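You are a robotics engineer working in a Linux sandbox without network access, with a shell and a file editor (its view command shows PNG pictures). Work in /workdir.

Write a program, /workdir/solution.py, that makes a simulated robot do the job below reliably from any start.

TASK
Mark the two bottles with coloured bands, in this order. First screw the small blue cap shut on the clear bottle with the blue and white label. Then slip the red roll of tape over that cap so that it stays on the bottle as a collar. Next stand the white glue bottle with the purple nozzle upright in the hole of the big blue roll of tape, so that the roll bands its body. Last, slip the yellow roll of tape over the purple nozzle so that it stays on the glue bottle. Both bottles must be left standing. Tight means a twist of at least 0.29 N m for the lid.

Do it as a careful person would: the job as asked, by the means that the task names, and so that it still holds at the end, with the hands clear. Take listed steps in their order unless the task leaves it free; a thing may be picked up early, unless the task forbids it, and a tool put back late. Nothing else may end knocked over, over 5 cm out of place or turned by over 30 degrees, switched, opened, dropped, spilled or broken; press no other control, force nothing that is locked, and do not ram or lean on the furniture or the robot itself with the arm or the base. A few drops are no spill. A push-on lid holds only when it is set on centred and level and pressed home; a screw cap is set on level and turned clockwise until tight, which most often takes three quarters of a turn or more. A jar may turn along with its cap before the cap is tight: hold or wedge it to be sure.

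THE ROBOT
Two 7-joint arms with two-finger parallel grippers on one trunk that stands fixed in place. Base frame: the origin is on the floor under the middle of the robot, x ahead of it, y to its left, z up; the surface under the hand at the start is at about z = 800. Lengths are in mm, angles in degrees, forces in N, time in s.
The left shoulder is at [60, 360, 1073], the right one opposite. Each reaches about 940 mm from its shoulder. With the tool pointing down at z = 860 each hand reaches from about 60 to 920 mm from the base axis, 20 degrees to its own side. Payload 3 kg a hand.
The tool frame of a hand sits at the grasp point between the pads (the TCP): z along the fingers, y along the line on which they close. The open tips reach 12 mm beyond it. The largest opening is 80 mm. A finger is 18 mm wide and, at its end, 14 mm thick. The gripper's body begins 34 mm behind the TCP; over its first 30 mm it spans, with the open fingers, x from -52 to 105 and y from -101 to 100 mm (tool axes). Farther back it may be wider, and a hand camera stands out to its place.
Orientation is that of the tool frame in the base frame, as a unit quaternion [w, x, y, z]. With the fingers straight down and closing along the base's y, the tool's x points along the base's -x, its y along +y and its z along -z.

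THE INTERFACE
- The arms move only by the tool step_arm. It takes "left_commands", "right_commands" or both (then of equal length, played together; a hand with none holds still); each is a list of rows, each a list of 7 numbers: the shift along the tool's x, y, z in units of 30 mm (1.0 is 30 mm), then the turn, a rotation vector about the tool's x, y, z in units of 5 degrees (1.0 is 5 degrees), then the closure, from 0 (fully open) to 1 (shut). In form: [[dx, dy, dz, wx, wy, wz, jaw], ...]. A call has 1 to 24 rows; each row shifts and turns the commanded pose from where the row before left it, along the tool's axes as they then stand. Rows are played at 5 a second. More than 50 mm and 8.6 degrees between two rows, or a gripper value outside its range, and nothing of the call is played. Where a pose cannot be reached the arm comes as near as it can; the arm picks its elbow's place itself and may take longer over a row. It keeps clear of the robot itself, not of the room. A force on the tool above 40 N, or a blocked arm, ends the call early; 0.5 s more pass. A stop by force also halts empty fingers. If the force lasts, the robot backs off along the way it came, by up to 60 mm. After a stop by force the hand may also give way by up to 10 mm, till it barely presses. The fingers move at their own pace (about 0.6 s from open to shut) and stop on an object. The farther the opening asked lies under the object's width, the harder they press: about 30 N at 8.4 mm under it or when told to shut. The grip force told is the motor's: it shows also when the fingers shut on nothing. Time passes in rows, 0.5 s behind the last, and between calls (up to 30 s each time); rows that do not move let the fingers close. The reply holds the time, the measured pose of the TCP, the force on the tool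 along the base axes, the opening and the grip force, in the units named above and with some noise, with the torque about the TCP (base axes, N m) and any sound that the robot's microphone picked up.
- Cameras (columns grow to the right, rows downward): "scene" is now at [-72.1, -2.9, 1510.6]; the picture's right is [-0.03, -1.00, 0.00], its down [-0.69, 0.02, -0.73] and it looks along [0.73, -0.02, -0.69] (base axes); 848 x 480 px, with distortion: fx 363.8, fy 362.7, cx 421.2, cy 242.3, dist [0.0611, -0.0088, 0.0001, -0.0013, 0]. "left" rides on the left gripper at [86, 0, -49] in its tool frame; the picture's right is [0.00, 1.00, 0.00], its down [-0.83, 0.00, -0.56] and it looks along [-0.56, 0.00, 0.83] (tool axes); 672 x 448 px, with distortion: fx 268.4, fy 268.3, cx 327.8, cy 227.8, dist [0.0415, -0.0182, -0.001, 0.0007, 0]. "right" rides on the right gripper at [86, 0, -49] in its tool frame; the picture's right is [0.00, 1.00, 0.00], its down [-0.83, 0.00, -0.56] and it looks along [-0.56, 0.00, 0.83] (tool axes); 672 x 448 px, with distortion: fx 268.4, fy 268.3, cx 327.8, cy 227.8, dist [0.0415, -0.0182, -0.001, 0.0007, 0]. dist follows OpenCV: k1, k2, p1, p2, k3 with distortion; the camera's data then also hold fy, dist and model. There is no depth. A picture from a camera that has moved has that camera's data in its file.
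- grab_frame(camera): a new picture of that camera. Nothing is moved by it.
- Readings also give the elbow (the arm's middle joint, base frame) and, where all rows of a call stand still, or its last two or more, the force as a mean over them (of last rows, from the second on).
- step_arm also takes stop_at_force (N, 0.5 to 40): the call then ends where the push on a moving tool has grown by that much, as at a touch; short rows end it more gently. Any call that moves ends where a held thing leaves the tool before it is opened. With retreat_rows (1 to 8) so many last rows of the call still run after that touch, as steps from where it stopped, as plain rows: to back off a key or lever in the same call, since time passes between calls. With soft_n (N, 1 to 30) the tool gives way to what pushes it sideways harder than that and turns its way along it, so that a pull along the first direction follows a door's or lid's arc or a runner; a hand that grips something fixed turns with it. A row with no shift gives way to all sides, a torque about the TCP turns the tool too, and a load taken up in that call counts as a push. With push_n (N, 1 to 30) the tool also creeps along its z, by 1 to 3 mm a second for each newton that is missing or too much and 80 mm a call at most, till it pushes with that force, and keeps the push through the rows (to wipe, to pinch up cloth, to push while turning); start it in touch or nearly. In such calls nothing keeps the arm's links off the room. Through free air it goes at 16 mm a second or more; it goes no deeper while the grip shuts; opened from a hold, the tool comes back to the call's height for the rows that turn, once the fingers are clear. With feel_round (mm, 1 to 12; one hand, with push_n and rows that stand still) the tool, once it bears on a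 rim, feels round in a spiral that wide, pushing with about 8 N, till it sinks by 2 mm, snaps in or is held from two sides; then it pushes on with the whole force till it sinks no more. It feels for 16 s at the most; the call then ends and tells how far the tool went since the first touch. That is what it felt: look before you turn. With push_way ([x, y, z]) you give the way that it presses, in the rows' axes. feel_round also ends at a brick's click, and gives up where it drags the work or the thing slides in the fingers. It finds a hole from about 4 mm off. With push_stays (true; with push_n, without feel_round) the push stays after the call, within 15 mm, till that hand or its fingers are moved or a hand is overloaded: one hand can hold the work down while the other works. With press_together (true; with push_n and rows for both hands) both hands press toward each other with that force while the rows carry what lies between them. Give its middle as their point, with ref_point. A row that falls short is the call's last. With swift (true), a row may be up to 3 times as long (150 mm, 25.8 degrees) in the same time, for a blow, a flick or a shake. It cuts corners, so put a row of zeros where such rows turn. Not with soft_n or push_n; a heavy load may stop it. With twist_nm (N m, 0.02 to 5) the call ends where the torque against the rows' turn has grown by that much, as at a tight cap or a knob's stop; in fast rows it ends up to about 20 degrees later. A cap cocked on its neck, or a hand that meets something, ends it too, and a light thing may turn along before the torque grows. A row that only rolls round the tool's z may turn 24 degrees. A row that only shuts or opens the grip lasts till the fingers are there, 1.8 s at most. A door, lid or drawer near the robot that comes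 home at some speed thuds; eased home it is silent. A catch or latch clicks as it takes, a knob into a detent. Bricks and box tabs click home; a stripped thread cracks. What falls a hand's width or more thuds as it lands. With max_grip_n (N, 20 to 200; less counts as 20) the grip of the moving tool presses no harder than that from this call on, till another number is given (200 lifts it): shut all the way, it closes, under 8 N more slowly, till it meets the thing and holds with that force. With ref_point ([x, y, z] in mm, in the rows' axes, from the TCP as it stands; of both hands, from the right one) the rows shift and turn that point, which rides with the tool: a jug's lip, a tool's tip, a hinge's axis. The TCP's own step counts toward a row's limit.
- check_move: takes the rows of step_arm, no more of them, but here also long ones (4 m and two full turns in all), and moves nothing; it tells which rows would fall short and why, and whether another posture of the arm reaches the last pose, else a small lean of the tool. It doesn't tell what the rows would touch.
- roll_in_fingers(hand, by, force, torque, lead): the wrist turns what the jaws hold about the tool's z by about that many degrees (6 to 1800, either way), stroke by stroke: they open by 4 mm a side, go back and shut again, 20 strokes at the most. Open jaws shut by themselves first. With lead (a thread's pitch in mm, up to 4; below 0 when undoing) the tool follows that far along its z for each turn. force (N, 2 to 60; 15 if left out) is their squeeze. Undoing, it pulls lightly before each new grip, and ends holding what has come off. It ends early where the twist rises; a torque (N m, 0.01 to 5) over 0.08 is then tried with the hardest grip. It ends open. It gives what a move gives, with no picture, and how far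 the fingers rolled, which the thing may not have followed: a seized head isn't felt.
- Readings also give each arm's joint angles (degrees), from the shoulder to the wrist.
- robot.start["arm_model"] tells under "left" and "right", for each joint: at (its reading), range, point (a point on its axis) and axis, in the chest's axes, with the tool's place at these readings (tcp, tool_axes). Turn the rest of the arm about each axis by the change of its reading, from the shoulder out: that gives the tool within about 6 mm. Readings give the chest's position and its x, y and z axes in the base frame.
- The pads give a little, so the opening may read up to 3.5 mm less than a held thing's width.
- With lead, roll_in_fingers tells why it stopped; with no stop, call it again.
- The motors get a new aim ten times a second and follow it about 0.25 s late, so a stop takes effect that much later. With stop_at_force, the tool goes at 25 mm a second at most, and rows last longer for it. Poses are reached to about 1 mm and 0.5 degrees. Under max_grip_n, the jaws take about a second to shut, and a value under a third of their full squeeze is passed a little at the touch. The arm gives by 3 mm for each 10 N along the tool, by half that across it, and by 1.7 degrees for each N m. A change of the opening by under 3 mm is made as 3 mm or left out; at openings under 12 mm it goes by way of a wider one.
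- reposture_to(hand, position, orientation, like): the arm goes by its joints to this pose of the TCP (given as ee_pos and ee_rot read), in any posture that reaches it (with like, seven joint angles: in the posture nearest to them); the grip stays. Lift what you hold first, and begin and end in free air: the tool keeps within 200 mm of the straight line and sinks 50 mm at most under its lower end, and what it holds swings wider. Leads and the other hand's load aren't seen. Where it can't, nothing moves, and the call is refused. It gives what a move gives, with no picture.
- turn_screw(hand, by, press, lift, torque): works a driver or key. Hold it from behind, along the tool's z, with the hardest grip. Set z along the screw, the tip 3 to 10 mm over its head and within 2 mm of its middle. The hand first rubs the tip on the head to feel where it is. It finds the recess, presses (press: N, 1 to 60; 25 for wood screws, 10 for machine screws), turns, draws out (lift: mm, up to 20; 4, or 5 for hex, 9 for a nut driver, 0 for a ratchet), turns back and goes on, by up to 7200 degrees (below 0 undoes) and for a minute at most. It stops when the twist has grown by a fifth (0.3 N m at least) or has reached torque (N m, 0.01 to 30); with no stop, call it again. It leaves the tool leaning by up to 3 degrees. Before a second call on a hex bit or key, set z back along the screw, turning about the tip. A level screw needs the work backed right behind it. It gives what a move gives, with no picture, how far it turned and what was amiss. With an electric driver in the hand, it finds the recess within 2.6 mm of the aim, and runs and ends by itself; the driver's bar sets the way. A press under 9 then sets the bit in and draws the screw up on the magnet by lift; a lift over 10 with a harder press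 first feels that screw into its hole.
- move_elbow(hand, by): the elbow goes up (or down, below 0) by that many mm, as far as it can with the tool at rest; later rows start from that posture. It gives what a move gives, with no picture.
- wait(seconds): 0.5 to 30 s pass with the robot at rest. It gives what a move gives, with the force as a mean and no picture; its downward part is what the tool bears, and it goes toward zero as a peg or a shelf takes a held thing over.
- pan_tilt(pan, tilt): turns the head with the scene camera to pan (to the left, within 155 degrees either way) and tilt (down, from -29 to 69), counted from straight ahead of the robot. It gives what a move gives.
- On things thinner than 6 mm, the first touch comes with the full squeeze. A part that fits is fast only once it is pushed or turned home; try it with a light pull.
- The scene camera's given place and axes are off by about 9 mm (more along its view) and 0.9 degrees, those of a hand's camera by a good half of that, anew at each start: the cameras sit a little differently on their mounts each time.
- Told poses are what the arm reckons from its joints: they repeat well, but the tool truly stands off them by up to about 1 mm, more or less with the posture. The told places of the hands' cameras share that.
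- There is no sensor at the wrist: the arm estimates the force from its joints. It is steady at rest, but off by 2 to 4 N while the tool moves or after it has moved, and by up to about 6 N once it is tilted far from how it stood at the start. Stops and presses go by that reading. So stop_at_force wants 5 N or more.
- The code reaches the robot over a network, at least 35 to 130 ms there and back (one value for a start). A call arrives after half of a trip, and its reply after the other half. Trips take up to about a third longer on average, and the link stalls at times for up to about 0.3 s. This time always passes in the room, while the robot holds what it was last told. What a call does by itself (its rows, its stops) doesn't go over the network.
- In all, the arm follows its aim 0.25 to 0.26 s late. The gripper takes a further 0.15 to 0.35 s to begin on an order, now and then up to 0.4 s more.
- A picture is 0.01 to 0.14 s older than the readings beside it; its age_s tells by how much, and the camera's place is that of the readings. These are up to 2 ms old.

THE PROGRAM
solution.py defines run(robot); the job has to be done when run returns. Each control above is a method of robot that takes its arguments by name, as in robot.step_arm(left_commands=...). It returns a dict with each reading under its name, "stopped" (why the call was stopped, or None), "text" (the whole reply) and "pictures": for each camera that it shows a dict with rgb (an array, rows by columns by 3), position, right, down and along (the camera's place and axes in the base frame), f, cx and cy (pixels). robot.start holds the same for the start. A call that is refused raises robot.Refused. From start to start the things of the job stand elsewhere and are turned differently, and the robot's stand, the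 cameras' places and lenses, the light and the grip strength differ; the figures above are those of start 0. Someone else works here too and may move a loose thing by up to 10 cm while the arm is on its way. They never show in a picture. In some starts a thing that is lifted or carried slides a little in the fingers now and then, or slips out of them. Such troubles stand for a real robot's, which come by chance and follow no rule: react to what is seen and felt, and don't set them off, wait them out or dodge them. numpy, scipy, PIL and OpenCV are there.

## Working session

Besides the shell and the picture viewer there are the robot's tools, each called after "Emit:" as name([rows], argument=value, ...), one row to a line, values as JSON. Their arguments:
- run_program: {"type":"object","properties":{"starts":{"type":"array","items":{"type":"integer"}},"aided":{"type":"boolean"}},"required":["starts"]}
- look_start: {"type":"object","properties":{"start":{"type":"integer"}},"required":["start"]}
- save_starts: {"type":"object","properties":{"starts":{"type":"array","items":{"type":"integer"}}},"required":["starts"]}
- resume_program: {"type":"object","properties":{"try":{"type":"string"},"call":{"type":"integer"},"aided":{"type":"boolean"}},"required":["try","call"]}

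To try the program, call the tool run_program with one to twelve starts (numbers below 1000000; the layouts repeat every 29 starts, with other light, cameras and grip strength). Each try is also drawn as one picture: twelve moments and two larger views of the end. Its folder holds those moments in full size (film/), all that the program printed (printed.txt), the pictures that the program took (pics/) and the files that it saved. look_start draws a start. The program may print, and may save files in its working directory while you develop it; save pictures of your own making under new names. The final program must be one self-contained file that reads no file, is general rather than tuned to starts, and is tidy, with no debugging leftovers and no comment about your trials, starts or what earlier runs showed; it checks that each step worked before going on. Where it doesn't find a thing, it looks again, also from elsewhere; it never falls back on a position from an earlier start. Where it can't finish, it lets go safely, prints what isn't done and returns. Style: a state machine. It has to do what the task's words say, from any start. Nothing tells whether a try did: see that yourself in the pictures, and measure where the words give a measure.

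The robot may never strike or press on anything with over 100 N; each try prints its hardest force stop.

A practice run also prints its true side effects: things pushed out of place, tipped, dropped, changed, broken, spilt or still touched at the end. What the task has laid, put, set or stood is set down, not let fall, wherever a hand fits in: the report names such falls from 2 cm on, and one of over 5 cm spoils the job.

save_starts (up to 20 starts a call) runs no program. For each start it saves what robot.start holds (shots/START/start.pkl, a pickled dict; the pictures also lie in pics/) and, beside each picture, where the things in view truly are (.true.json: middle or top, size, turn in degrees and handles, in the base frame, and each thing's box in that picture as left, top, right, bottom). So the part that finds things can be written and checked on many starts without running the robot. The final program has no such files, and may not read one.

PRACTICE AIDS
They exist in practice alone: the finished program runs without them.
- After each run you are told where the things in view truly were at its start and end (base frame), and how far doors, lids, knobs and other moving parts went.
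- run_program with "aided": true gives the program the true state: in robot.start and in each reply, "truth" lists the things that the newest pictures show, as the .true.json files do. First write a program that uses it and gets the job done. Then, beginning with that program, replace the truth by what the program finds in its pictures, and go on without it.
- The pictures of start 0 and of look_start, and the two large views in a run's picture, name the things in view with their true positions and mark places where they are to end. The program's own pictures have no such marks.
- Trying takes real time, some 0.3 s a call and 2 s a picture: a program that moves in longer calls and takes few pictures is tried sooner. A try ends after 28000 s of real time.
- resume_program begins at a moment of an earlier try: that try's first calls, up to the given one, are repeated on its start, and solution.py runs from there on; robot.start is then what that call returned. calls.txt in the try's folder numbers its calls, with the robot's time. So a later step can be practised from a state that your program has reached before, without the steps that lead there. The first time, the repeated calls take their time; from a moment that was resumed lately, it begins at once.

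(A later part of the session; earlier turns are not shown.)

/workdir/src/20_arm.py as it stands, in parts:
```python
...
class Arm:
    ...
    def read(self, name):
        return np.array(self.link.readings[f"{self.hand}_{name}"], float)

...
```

View /workdir/v/a.png

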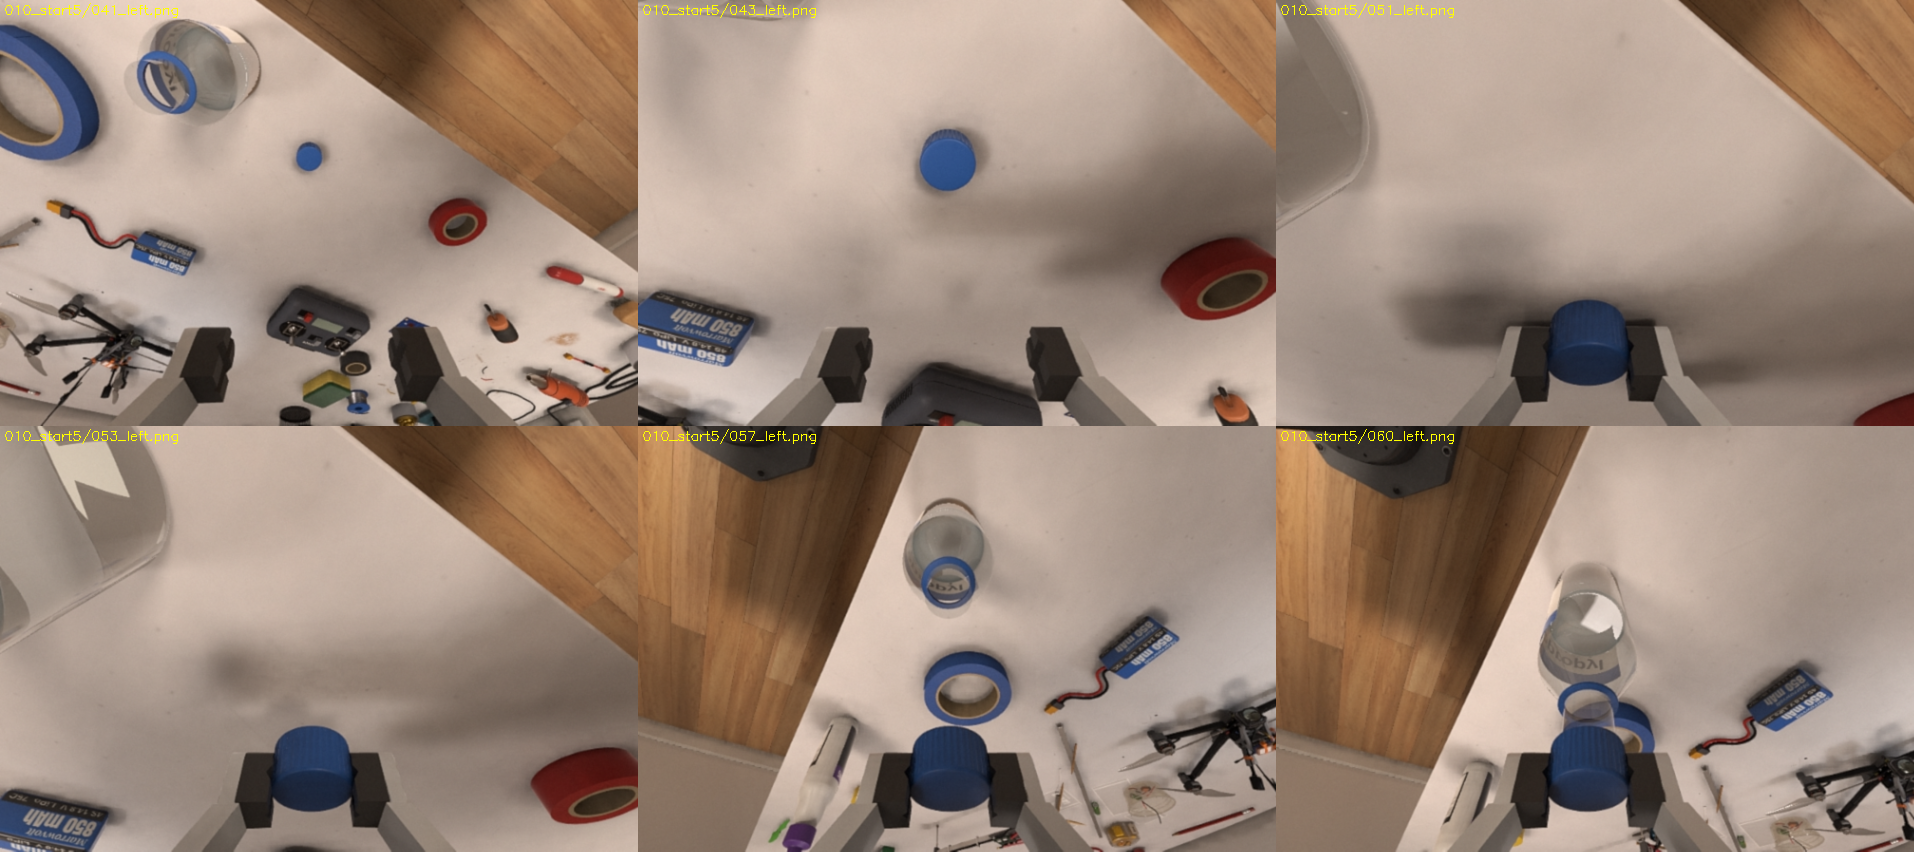

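```bash
cd /workdir && cat > solution.py <<'EOF'
import numpy as np
from scipy.spatial.transform import Rotation
np.set_printoptions(precision=1,suppress=True)
def run(robot):
    print(list(robot.start.keys()))
    S={'r':robot.start}
    def pos(): return np.array(S['r']['left_ee_pos'])
    def R(): return Rotation.from_quat(np.roll(S['r']['left_ee_rot'],-1)).as_matrix()
    def mv(p,pace=5,**k):
        d=(np.array(p)-pos())@R(); n=int(np.ceil(np.linalg.norm(d)/pace))
        S['r']=robot.step_arm(left_commands=[[*(d/n/30),0,0,0,1]]*n+[[0]*6+[1]],**k); return S['r']['stopped']
    def tr(): return [t['centre'] for t in S['r'].get('truth',[]) if t['name'] in('lid','alcohol bottle')]
    p0=pos(); print(p0,tr())
    for dx,dy in((0,0),(.7,0),(-.7,0),(0,.7),(0,-.7),(1.4,0),(-1.4,0),(0,1.4),(0,-1.4)):
        mv([*pos()[:2],968]); mv([p0[0]+dx,p0[1]+dy,968]); mv([p0[0]+dx,p0[1]+dy,968]); a=pos()
        mv([p0[0]+dx,p0[1]+dy,950],2.5,stop_at_force=5); print((dx,dy),a-p0,pos()-p0,S['r']['left_force'],tr())
    for dx,dy in((2.5,0),(0,-2.5),(-3,2)):
        mv([*pos()[:2],968]); mv([p0[0]+dx,p0[1]+dy,968]); mv([p0[0]+dx,p0[1]+dy,950],2.5,stop_at_force=5); t=S['r']['time_s']
        S['r']=robot.step_arm(left_commands=[[0]*6+[1]]*3,push_n=9,feel_round=5); print((dx,dy),pos()-p0,S['r']['left_force'],tr(),S['r']['time_s']-t,S['r']['stopped'],S['r']['text'].split('\n')[-1][:200])
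EOF
```

```text
(no output)
```

Emit:
resume_program(try="010_start5", call=49, aided=true)

```text
start 5: the program ran to its end; ended at 200 s after 48 calls; force stops 0; side effects: alcohol/cap is still touched; picture: runs/011_start5/film.png
truly, at the start (base frame, mm): alcohol bottle middle [634.0, 96.0, 874.0], turned -16.0 degrees; insulating tape middle [651.0, 407.0, 809.0], turned -145.0 degrees; glue bottle middle [641.0, -233.0, 887.0], turned 98.0 degrees; masking tape middle [755.0, -58.0, 812.0], turned -73.0 degrees; insulating tape middle [749.0, -399.0, 809.0], turned 85.0 degrees; lid middle [670.0, 200.0, 808.0], turned -90.0 degrees
truly, at the end (base frame, mm): alcohol bottle middle [636.0, 96.0, 874.0], turned -15.0 degrees; insulating tape middle [651.0, 407.0, 809.0], turned -145.0 degrees; glue bottle middle [641.0, -233.0, 887.0], turned 98.0 degrees; masking tape middle [755.0, -58.0, 812.0], turned -73.0 degrees; insulating tape middle [749.0, -399.0, 809.0], turned 85.0 degrees; lid middle [636.0, 95.0, 947.0], turned 180.0 degrees; flight battery middle [885.0, 100.0, 814.0], turned -90.0 degrees; red lead of the blue battery middle [896.0, 25.0, 804.0]; blue battery plug middle [885.0, -28.0, 804.0], turned 0.0 degrees; black lead of the blue battery middle [906.0, 25.0, 803.0]; arming switch middle [879.0, 320.0, 840.0], slid to 0.0 (shut 0.0, open 10.0); pitch stick middle [923.0, 317.0, 851.0], turned to 0.0 degrees (shut -26.0, open 26.0); radio transmitter middle [919.0, 360.0, 818.0], turned -90.0 degrees; radio power switch middle [927.0, 365.0, 840.0], slid to 0.0 (shut 0.0, open 10.0); beeper switch middle [879.0, 410.0, 840.0], slid to 0.0 (shut 0.0, open 10.0); throttle stick middle [914.0, 403.0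, 849.0], turned to -26.0 degrees (shut -26.0, open 26.0)
truly, parts that move: arming switch slides from 0 (shut) to 10 (open) mm: 0 at the start, 0 to 0 on the way, 0 at the end; beeper switch slides from 0 (shut) to 10 (open) mm: 0 at the start, 0 to 0 on the way, 0 at the end; pitch stick turns from -26 (shut) to 26 (open) degrees: 0 at the start, 0 to 0 on the way, 0 at the end; throttle stick turns from -26 (shut) to 26 (open) degrees: -26 at the start, -26 to -26 on the way, -26 at the end; radio power switch slides from 0 (shut) to 10 (open) mm: 0 at the start, 0 to 0 on the way, 0 at the end; flight camera turns from 0 (shut) to 50 (open) degrees: 17 at the start, 17 to 17 on the way, 17 at the end; tail tricopter motor turns from 0 (shut) to 360 (open) degrees: -0 at the start, -0 to -0 on the way, -0 at the end; right tricopter motor turns from 0 (shut) to 360 (open) degrees: -0 at the start, -0 to -0 on the way, -0 at the end
['stopped', 'text', 'time_s', 'left_ee_pos', 'left_ee_rot', 'left_force', 'left_ft_torque', 'left_gripper_width', 'left_grip_force', 'left_joint angles', 'left_elbow', 'right_ee_pos', 'right_ee_rot', 'right_force', 'right_ft_torque', 'right_gripper_width', 'right_grip_force', 'right_joint angles', 'right_elbow', "left joints allow a turn about the tool's z of", 'chest position', 'chest axes', 'head pan, tilt', 'stopped in row 5 (left hand)', 'truth', 'pictures', 'arm_model']
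[633.8  95.3 963.9] [[634.0, 96.0, 874.0], [634.0, 96.0, 956.0]]
(0, 0) [0.6 0.2 4.1] [ 0.2 -0.7 -8.9] [-1.1, -1.2, 2.1] [[634.0, 95.0, 874.0], [634.0, 96.0, 947.0]]
(0.7, 0) [ 1.2 -0.3  4.5] [ 0.9  0.2 -9.2] [-2.1, -0.6, 1.5] [[635.0, 96.0, 874.0], [635.0, 97.0, 947.0]]
(-0.7, 0) [-0.5 -0.1  4.3] [-1.  -0.2 -9. ] [-2.3, 0.0, 1.9] [[633.0, 96.0, 874.0], [633.0, 96.0, 947.0]]
(0, 0.7) [ 0.  -0.1  3.8] [ 0.   0.2 -9.1] [-0.9, -2.4, 1.0] [[634.0, 96.0, 874.0], [634.0, 97.0, 947.0]]
(0, -0.7) [ 0.  -0.5  3.9] [ 0.3 -0.6 -9.1] [-0.3, -1.3, 1.6] [[634.0, 95.0, 874.0], [634.0, 96.0, 947.0]]
(1.4, 0) [ 1.1 -0.2  3.9] [ 1.9 -0.7 -9.1] [-0.9, -0.7, 0.2] [[636.0, 95.0, 874.0], [636.0, 96.0, 947.0]]
(-1.4, 0) [-2.   0.6  3.3] [-1.1  0.3 -9. ] [-2.3, -0.3, 2.6] [[633.0, 96.0, 874.0], [633.0, 97.0, 947.0]]
(0, 1.4) [0.3 1.6 5. ] [ 0.   1.3 -9.3] [-0.6, -1.2, 1.4] [[634.0, 97.0, 874.0], [634.0, 98.0, 947.0]]
(0, -1.4) [ 0.  -0.7  4.8] [ 0.4 -1.8 -9.1] [-2.0, 0.2, 3.9] [[634.0, 94.0, 874.0], [634.0, 95.0, 947.0]]
(2.5, 0) [ 7.4 -3.  -9. ] [-0.2, 2.3, 7.8] [[641.0, 95.0, 874.0], [641.0, 94.0, 947.0]] 17.200000000000017 None head pan, tilt: [6.5, 53.6]
(0, -2.5) [ 4.1 -5.5 -9. ] [0.0, 1.3, 7.7] [[638.0, 92.0, 874.0], [638.0, 91.0, 947.0]] 17.200000000000017 None head pan, tilt: [6.5, 53.6]
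(-3, 2) [ 1.8 -1.1 -9.2] [-1.1, 1.3, 7.5] [[636.0, 96.0, 874.0], [636.0, 95.0, 947.0]] 17.19999999999999 None head pan, tilt: [6.5, 53.6]
```

```bash
cd /workdir && python3 - <<'EOF'
s=open('solution.py').read()
s=s[:s.index("    for dx,dy in((0,0)")].replace("    print(list(robot.start.keys()))\n","")
s+='''    print(robot.start['left_force'])
    for dx,dy,f in((0,0,5),(1,0,5),(0,1,5),(0,-1.5,5),(-2,0,5),(0,2,10),(3,0,10),(0,-4,10)):
        mv([*pos()[:2],990]); b=np.array(tr()[0][:2]); mv([b[0]+dx,b[1]+dy,970]); mv([b[0]+dx,b[1]+dy,970]); a=pos()
        mv([b[0]+dx,b[1]+dy,946],2.5,stop_at_force=f); print((dx,dy),f,a[:2]-b,pos(),S['r']['left_force'],tr())
        if pos()[2]>958:
            mv([*pos()[:2],946],2.5,stop_at_force=10); print('   again',pos(),S['r']['left_force'],tr())
'''
open('solution.py','w').write(s)
EOF
```

```text
(no output)
```

Emit:
resume_program(try="010_start5", call=49, aided=true)

```text
start 5: the program ran to its end; ended at 145 s after 35 calls; force stops 0; side effects: alcohol/cap is still touched; picture: runs/012_start5/film.png
truly, at the start (base frame, mm): alcohol bottle middle [634.0, 96.0, 874.0], turned -16.0 degrees; insulating tape middle [651.0, 407.0, 809.0], turned -145.0 degrees; glue bottle middle [641.0, -233.0, 887.0], turned 98.0 degrees; masking tape middle [755.0, -58.0, 812.0], turned -73.0 degrees; insulating tape middle [749.0, -399.0, 809.0], turned 85.0 degrees; lid middle [670.0, 200.0, 808.0], turned -90.0 degrees
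truly, at the end (base frame, mm): alcohol bottle middle [637.0, 97.0, 874.0], turned -16.0 degrees; insulating tape middle [651.0, 407.0, 809.0], turned -145.0 degrees; glue bottle middle [641.0, -233.0, 887.0], turned 98.0 degrees; masking tape middle [755.0, -58.0, 812.0], turned -73.0 degrees; insulating tape middle [749.0, -399.0, 809.0], turned 85.0 degrees; lid middle [636.0, 97.0, 947.0], turned -180.0 degrees; flight battery middle [885.0, 100.0, 814.0], turned -90.0 degrees; red lead of the blue battery middle [896.0, 25.0, 804.0]; blue battery plug middle [885.0, -28.0, 804.0], turned 0.0 degrees; black lead of the blue battery middle [906.0, 25.0, 803.0]; arming switch middle [879.0, 320.0, 840.0], slid to 0.0 (shut 0.0, open 10.0); pitch stick middle [923.0, 317.0, 851.0], turned to 0.0 degrees (shut -26.0, open 26.0); radio transmitter middle [919.0, 360.0, 818.0], turned -90.0 degrees; radio power switch middle [927.0, 365.0, 840.0], slid to 0.0 (shut 0.0, open 10.0); throttle stick middle [914.0, 403.0, 849.0], turned to -26.0 degrees (shut -26.0, open 26.0); thin bamboo skewer middle [999.0, -104.0, 809.0], turned 131.0 degrees
truly, parts that move: arming switch slides from 0 (shut) to 10 (open) mm: 0 at the start, 0 to 0 on the way, 0 at the end; pitch stick turns from -26 (shut) to 26 (open) degrees: 0 at the start, 0 to 0 on the way, 0 at the end; radio power switch slides from 0 (shut) to 10 (open) mm: 0 at the start, 0 to 0 on the way, 0 at the end; throttle stick turns from -26 (shut) to 26 (open) degrees: -26 at the start, -26 to -26 on the way, -26 at the end
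[633.8  95.3 963.9] [[634.0, 96.0, 874.0], [634.0, 96.0, 956.0]]
[-1.0, -0.8, 1.2]
(0, 0) 5 [0.4 0.9] [633.8  96.4 964. ] [-1.4, 0.0, 3.1] [[634.0, 96.0, 874.0], [634.0, 98.0, 956.0]]
   again [634.3  96.  964. ] [-1.5, 0.6, 2.0] [[634.0, 96.0, 874.0], [634.0, 97.0, 956.0]]
(1, 0) 5 [2.  0.5] [635.7  95.9 964.4] [0.8, 0.5, 1.4] [[634.0, 96.0, 874.0], [636.0, 97.0, 956.0]]
   again [635.9  95.5 964.4] [0.3, 0.4, 1.4] [[634.0, 96.0, 874.0], [636.0, 97.0, 956.0]]
(0, 1) 5 [-0.5  1.2] [633.7  96.9 964.1] [-0.9, -2.3, 2.0] [[634.0, 96.0, 874.0], [634.0, 98.0, 956.0]]
   again [634.1  96.4 964.1] [-1.1, -1.5, 1.3] [[634.0, 96.0, 874.0], [634.0, 98.0, 956.0]]
(0, -1.5) 5 [ 0.1 -1.5] [634.   94.3 954.9] [-0.4, -0.1, 2.2] [[635.0, 95.0, 874.0], [634.0, 95.0, 947.0]]
(-2, 0) 5 [-2.   0.1] [632.2  94.5 954.7] [-1.0, -1.3, 1.1] [[633.0, 96.0, 874.0], [632.0, 96.0, 947.0]]
(0, 2) 10 [-0.6  2.1] [633.6  97.6 954.7] [-1.3, 0.7, 2.2] [[634.0, 99.0, 874.0], [634.0, 99.0, 947.0]]
(3, 0) 10 [ 3.1 -0.6] [636.1  99.  954.5] [-1.1, -0.6, 3.0] [[636.0, 100.0, 874.0], [636.0, 100.0, 947.0]]
(0, -4) 10 [-0.1 -4.8] [636.3  95.5 954.9] [-1.6, 0.2, 2.9] [[637.0, 97.0, 874.0], [636.0, 97.0, 947.0]]
```

```bash
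cd /workdir && python3 - <<'EOF'
s=open('solution.py').read()
s=s[:s.index("    print(robot.start['left_force'])")]
s+='''    for dx,dy,f in((0,-4,10),(-2.5,-1,10),(2.5,-1,10),(0,2,10),(0,-1,10),(0,3,10),(-3,0,10),(0,.5,10),(0,1,5),(1,0,5)):
        mv([*pos()[:2],1000]); b=np.array(tr()[0][:2]); mv([b[0]+dx,b[1]+dy,970]); mv([b[0]+dx,b[1]+dy,970]); a=pos(); t0=tr()
        mv([b[0]+dx,b[1]+dy,946],2.5,stop_at_force=f); print((dx,dy),f,a[:2]-b,pos(),S['r']['left_force'],t0,tr())
        if pos()[2]>958 and dx==0 and dy==2:
            t=S['r']['time_s']; S['r']=robot.step_arm(left_commands=[[0]*6+[1]]*3,push_n=9,feel_round=4); print('  feel',pos(),S['r']['left_force'],tr(),S['r']['time_s']-t,S['r']['stopped'],[l for l in S['r']['text'].split('\\n') if 'fe' in l or 'sank' in l])
'''
open('solution.py','w').write(s)
EOF
```

```text
(no output)
```

Emit:
resume_program(try="010_start5", call=49, aided=true)

```text
start 5: the program ran to its end; ended at 180 s after 41 calls; force stops 0; side effects: alcohol/cap is still touched; picture: runs/013_start5/film.png
truly, at the start (base frame, mm): alcohol bottle middle [634.0, 96.0, 874.0], turned -16.0 degrees; insulating tape middle [651.0, 407.0, 809.0], turned -145.0 degrees; glue bottle middle [641.0, -233.0, 887.0], turned 98.0 degrees; masking tape middle [755.0, -58.0, 812.0], turned -73.0 degrees; insulating tape middle [749.0, -399.0, 809.0], turned 85.0 degrees; lid middle [670.0, 200.0, 808.0], turned -90.0 degrees
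truly, at the end (base frame, mm): alcohol bottle middle [633.0, 105.0, 874.0], turned -17.0 degrees; insulating tape middle [651.0, 407.0, 809.0], turned -145.0 degrees; glue bottle middle [641.0, -233.0, 887.0], turned 98.0 degrees; masking tape middle [755.0, -58.0, 812.0], turned -73.0 degrees; insulating tape middle [749.0, -399.0, 809.0], turned 85.0 degrees; lid middle [633.0, 105.0, 946.0], turned -180.0 degrees; flight battery middle [885.0, 100.0, 814.0], turned -90.0 degrees; red lead of the blue battery middle [896.0, 25.0, 804.0]; blue battery plug middle [885.0, -28.0, 804.0], turned 0.0 degrees; black lead of the blue battery middle [906.0, 25.0, 803.0]; arming switch middle [879.0, 320.0, 840.0], slid to 0.0 (shut 0.0, open 10.0); pitch stick middle [923.0, 317.0, 851.0], turned to 0.0 degrees (shut -26.0, open 26.0); radio transmitter middle [919.0, 360.0, 818.0], turned -90.0 degrees; radio power switch middle [927.0, 365.0, 840.0], slid to 0.0 (shut 0.0, open 10.0); throttle stick middle [914.0, 403.0, 849.0], turned to -26.0 degrees (shut -26.0, open 26.0); thin bamboo skewer middle [999.0, -104.0, 809.0], turned 131.0 degrees
truly, parts that move: arming switch slides from 0 (shut) to 10 (open) mm: 0 at the start, 0 to 0 on the way, 0 at the end; pitch stick turns from -26 (shut) to 26 (open) degrees: 0 at the start, 0 to 0 on the way, 0 at the end; radio power switch slides from 0 (shut) to 10 (open) mm: 0 at the start, 0 to 0 on the way, 0 at the end; throttle stick turns from -26 (shut) to 26 (open) degrees: -26 at the start, -26 to -26 on the way, -26 at the end
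[633.8  95.3 963.9] [[634.0, 96.0, 874.0], [634.0, 96.0, 956.0]]
(0, -4) 10 [ 0.  -4.2] [635.1  91.5 964.1] [-1.2, -1.1, 1.0] [[634.0, 96.0, 874.0], [634.0, 93.0, 962.0]] [[634.0, 96.0, 874.0], [635.0, 93.0, 956.0]]
(-2.5, -1) 10 [-2.7 -0.9] [632.2  94.9 964.2] [-0.8, 0.9, 1.7] [[634.0, 96.0, 874.0], [631.0, 96.0, 962.0]] [[634.0, 96.0, 874.0], [632.0, 96.0, 956.0]]
(2.5, -1) 10 [ 2.7 -1.6] [636.7  94.5 964.1] [0.4, -1.3, 2.4] [[634.0, 96.0, 874.0], [637.0, 96.0, 962.0]] [[634.0, 96.0, 874.0], [637.0, 96.0, 956.0]]
(0, 2) 10 [-0.1  1.6] [634.4  97.5 964.3] [-0.2, -1.2, 1.6] [[634.0, 96.0, 874.0], [634.0, 99.0, 962.0]] [[634.0, 96.0, 874.0], [634.0, 99.0, 956.0]]
  feel [635.3  97.  964.2] [-1.3, -0.5, 9.4] [[634.0, 96.0, 874.0], [635.0, 98.0, 956.0]] 17.099999999999994 None []
(0, -1) 10 [-0.1 -1.1] [634.4  93.8 954.8] [-0.4, -1.3, 0.7] [[634.0, 96.0, 874.0], [634.0, 96.0, 962.0]] [[634.0, 95.0, 874.0], [634.0, 95.0, 947.0]]
(0, 3) 10 [0.1 3.3] [634.6  97.2 954.7] [0.3, 0.1, 3.2] [[634.0, 99.0, 889.0], [634.0, 99.0, 962.0]] [[635.0, 98.0, 874.0], [634.0, 98.0, 947.0]]
(-3, 0) 10 [-2.6 -0.2] [631.4  98.2 954.7] [-0.7, -0.3, 2.7] [[631.0, 100.0, 889.0], [631.0, 100.0, 962.0]] [[631.0, 99.0, 874.0], [631.0, 99.0, 947.0]]
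(0, 0.5) 10 [-0.1  0.1] [631.7 100.5 954.7] [-0.1, 0.1, 2.5] [[631.0, 101.0, 889.0], [631.0, 101.0, 962.0]] [[632.0, 101.0, 874.0], [632.0, 101.0, 947.0]]
(0, 1) 5 [-0.4  0.5] [631.3 103.2 954.6] [-1.1, -0.2, 1.0] [[631.0, 103.0, 889.0], [631.0, 104.0, 962.0]] [[631.0, 104.0, 874.0], [631.0, 104.0, 947.0]]
(1, 0) 5 [1.  0.3] [632.8 104.  954.7] [-0.8, -0.4, 1.9] [[633.0, 105.0, 890.0], [633.0, 105.0, 962.0]] [[633.0, 105.0, 874.0], [633.0, 105.0, 946.0]]
```

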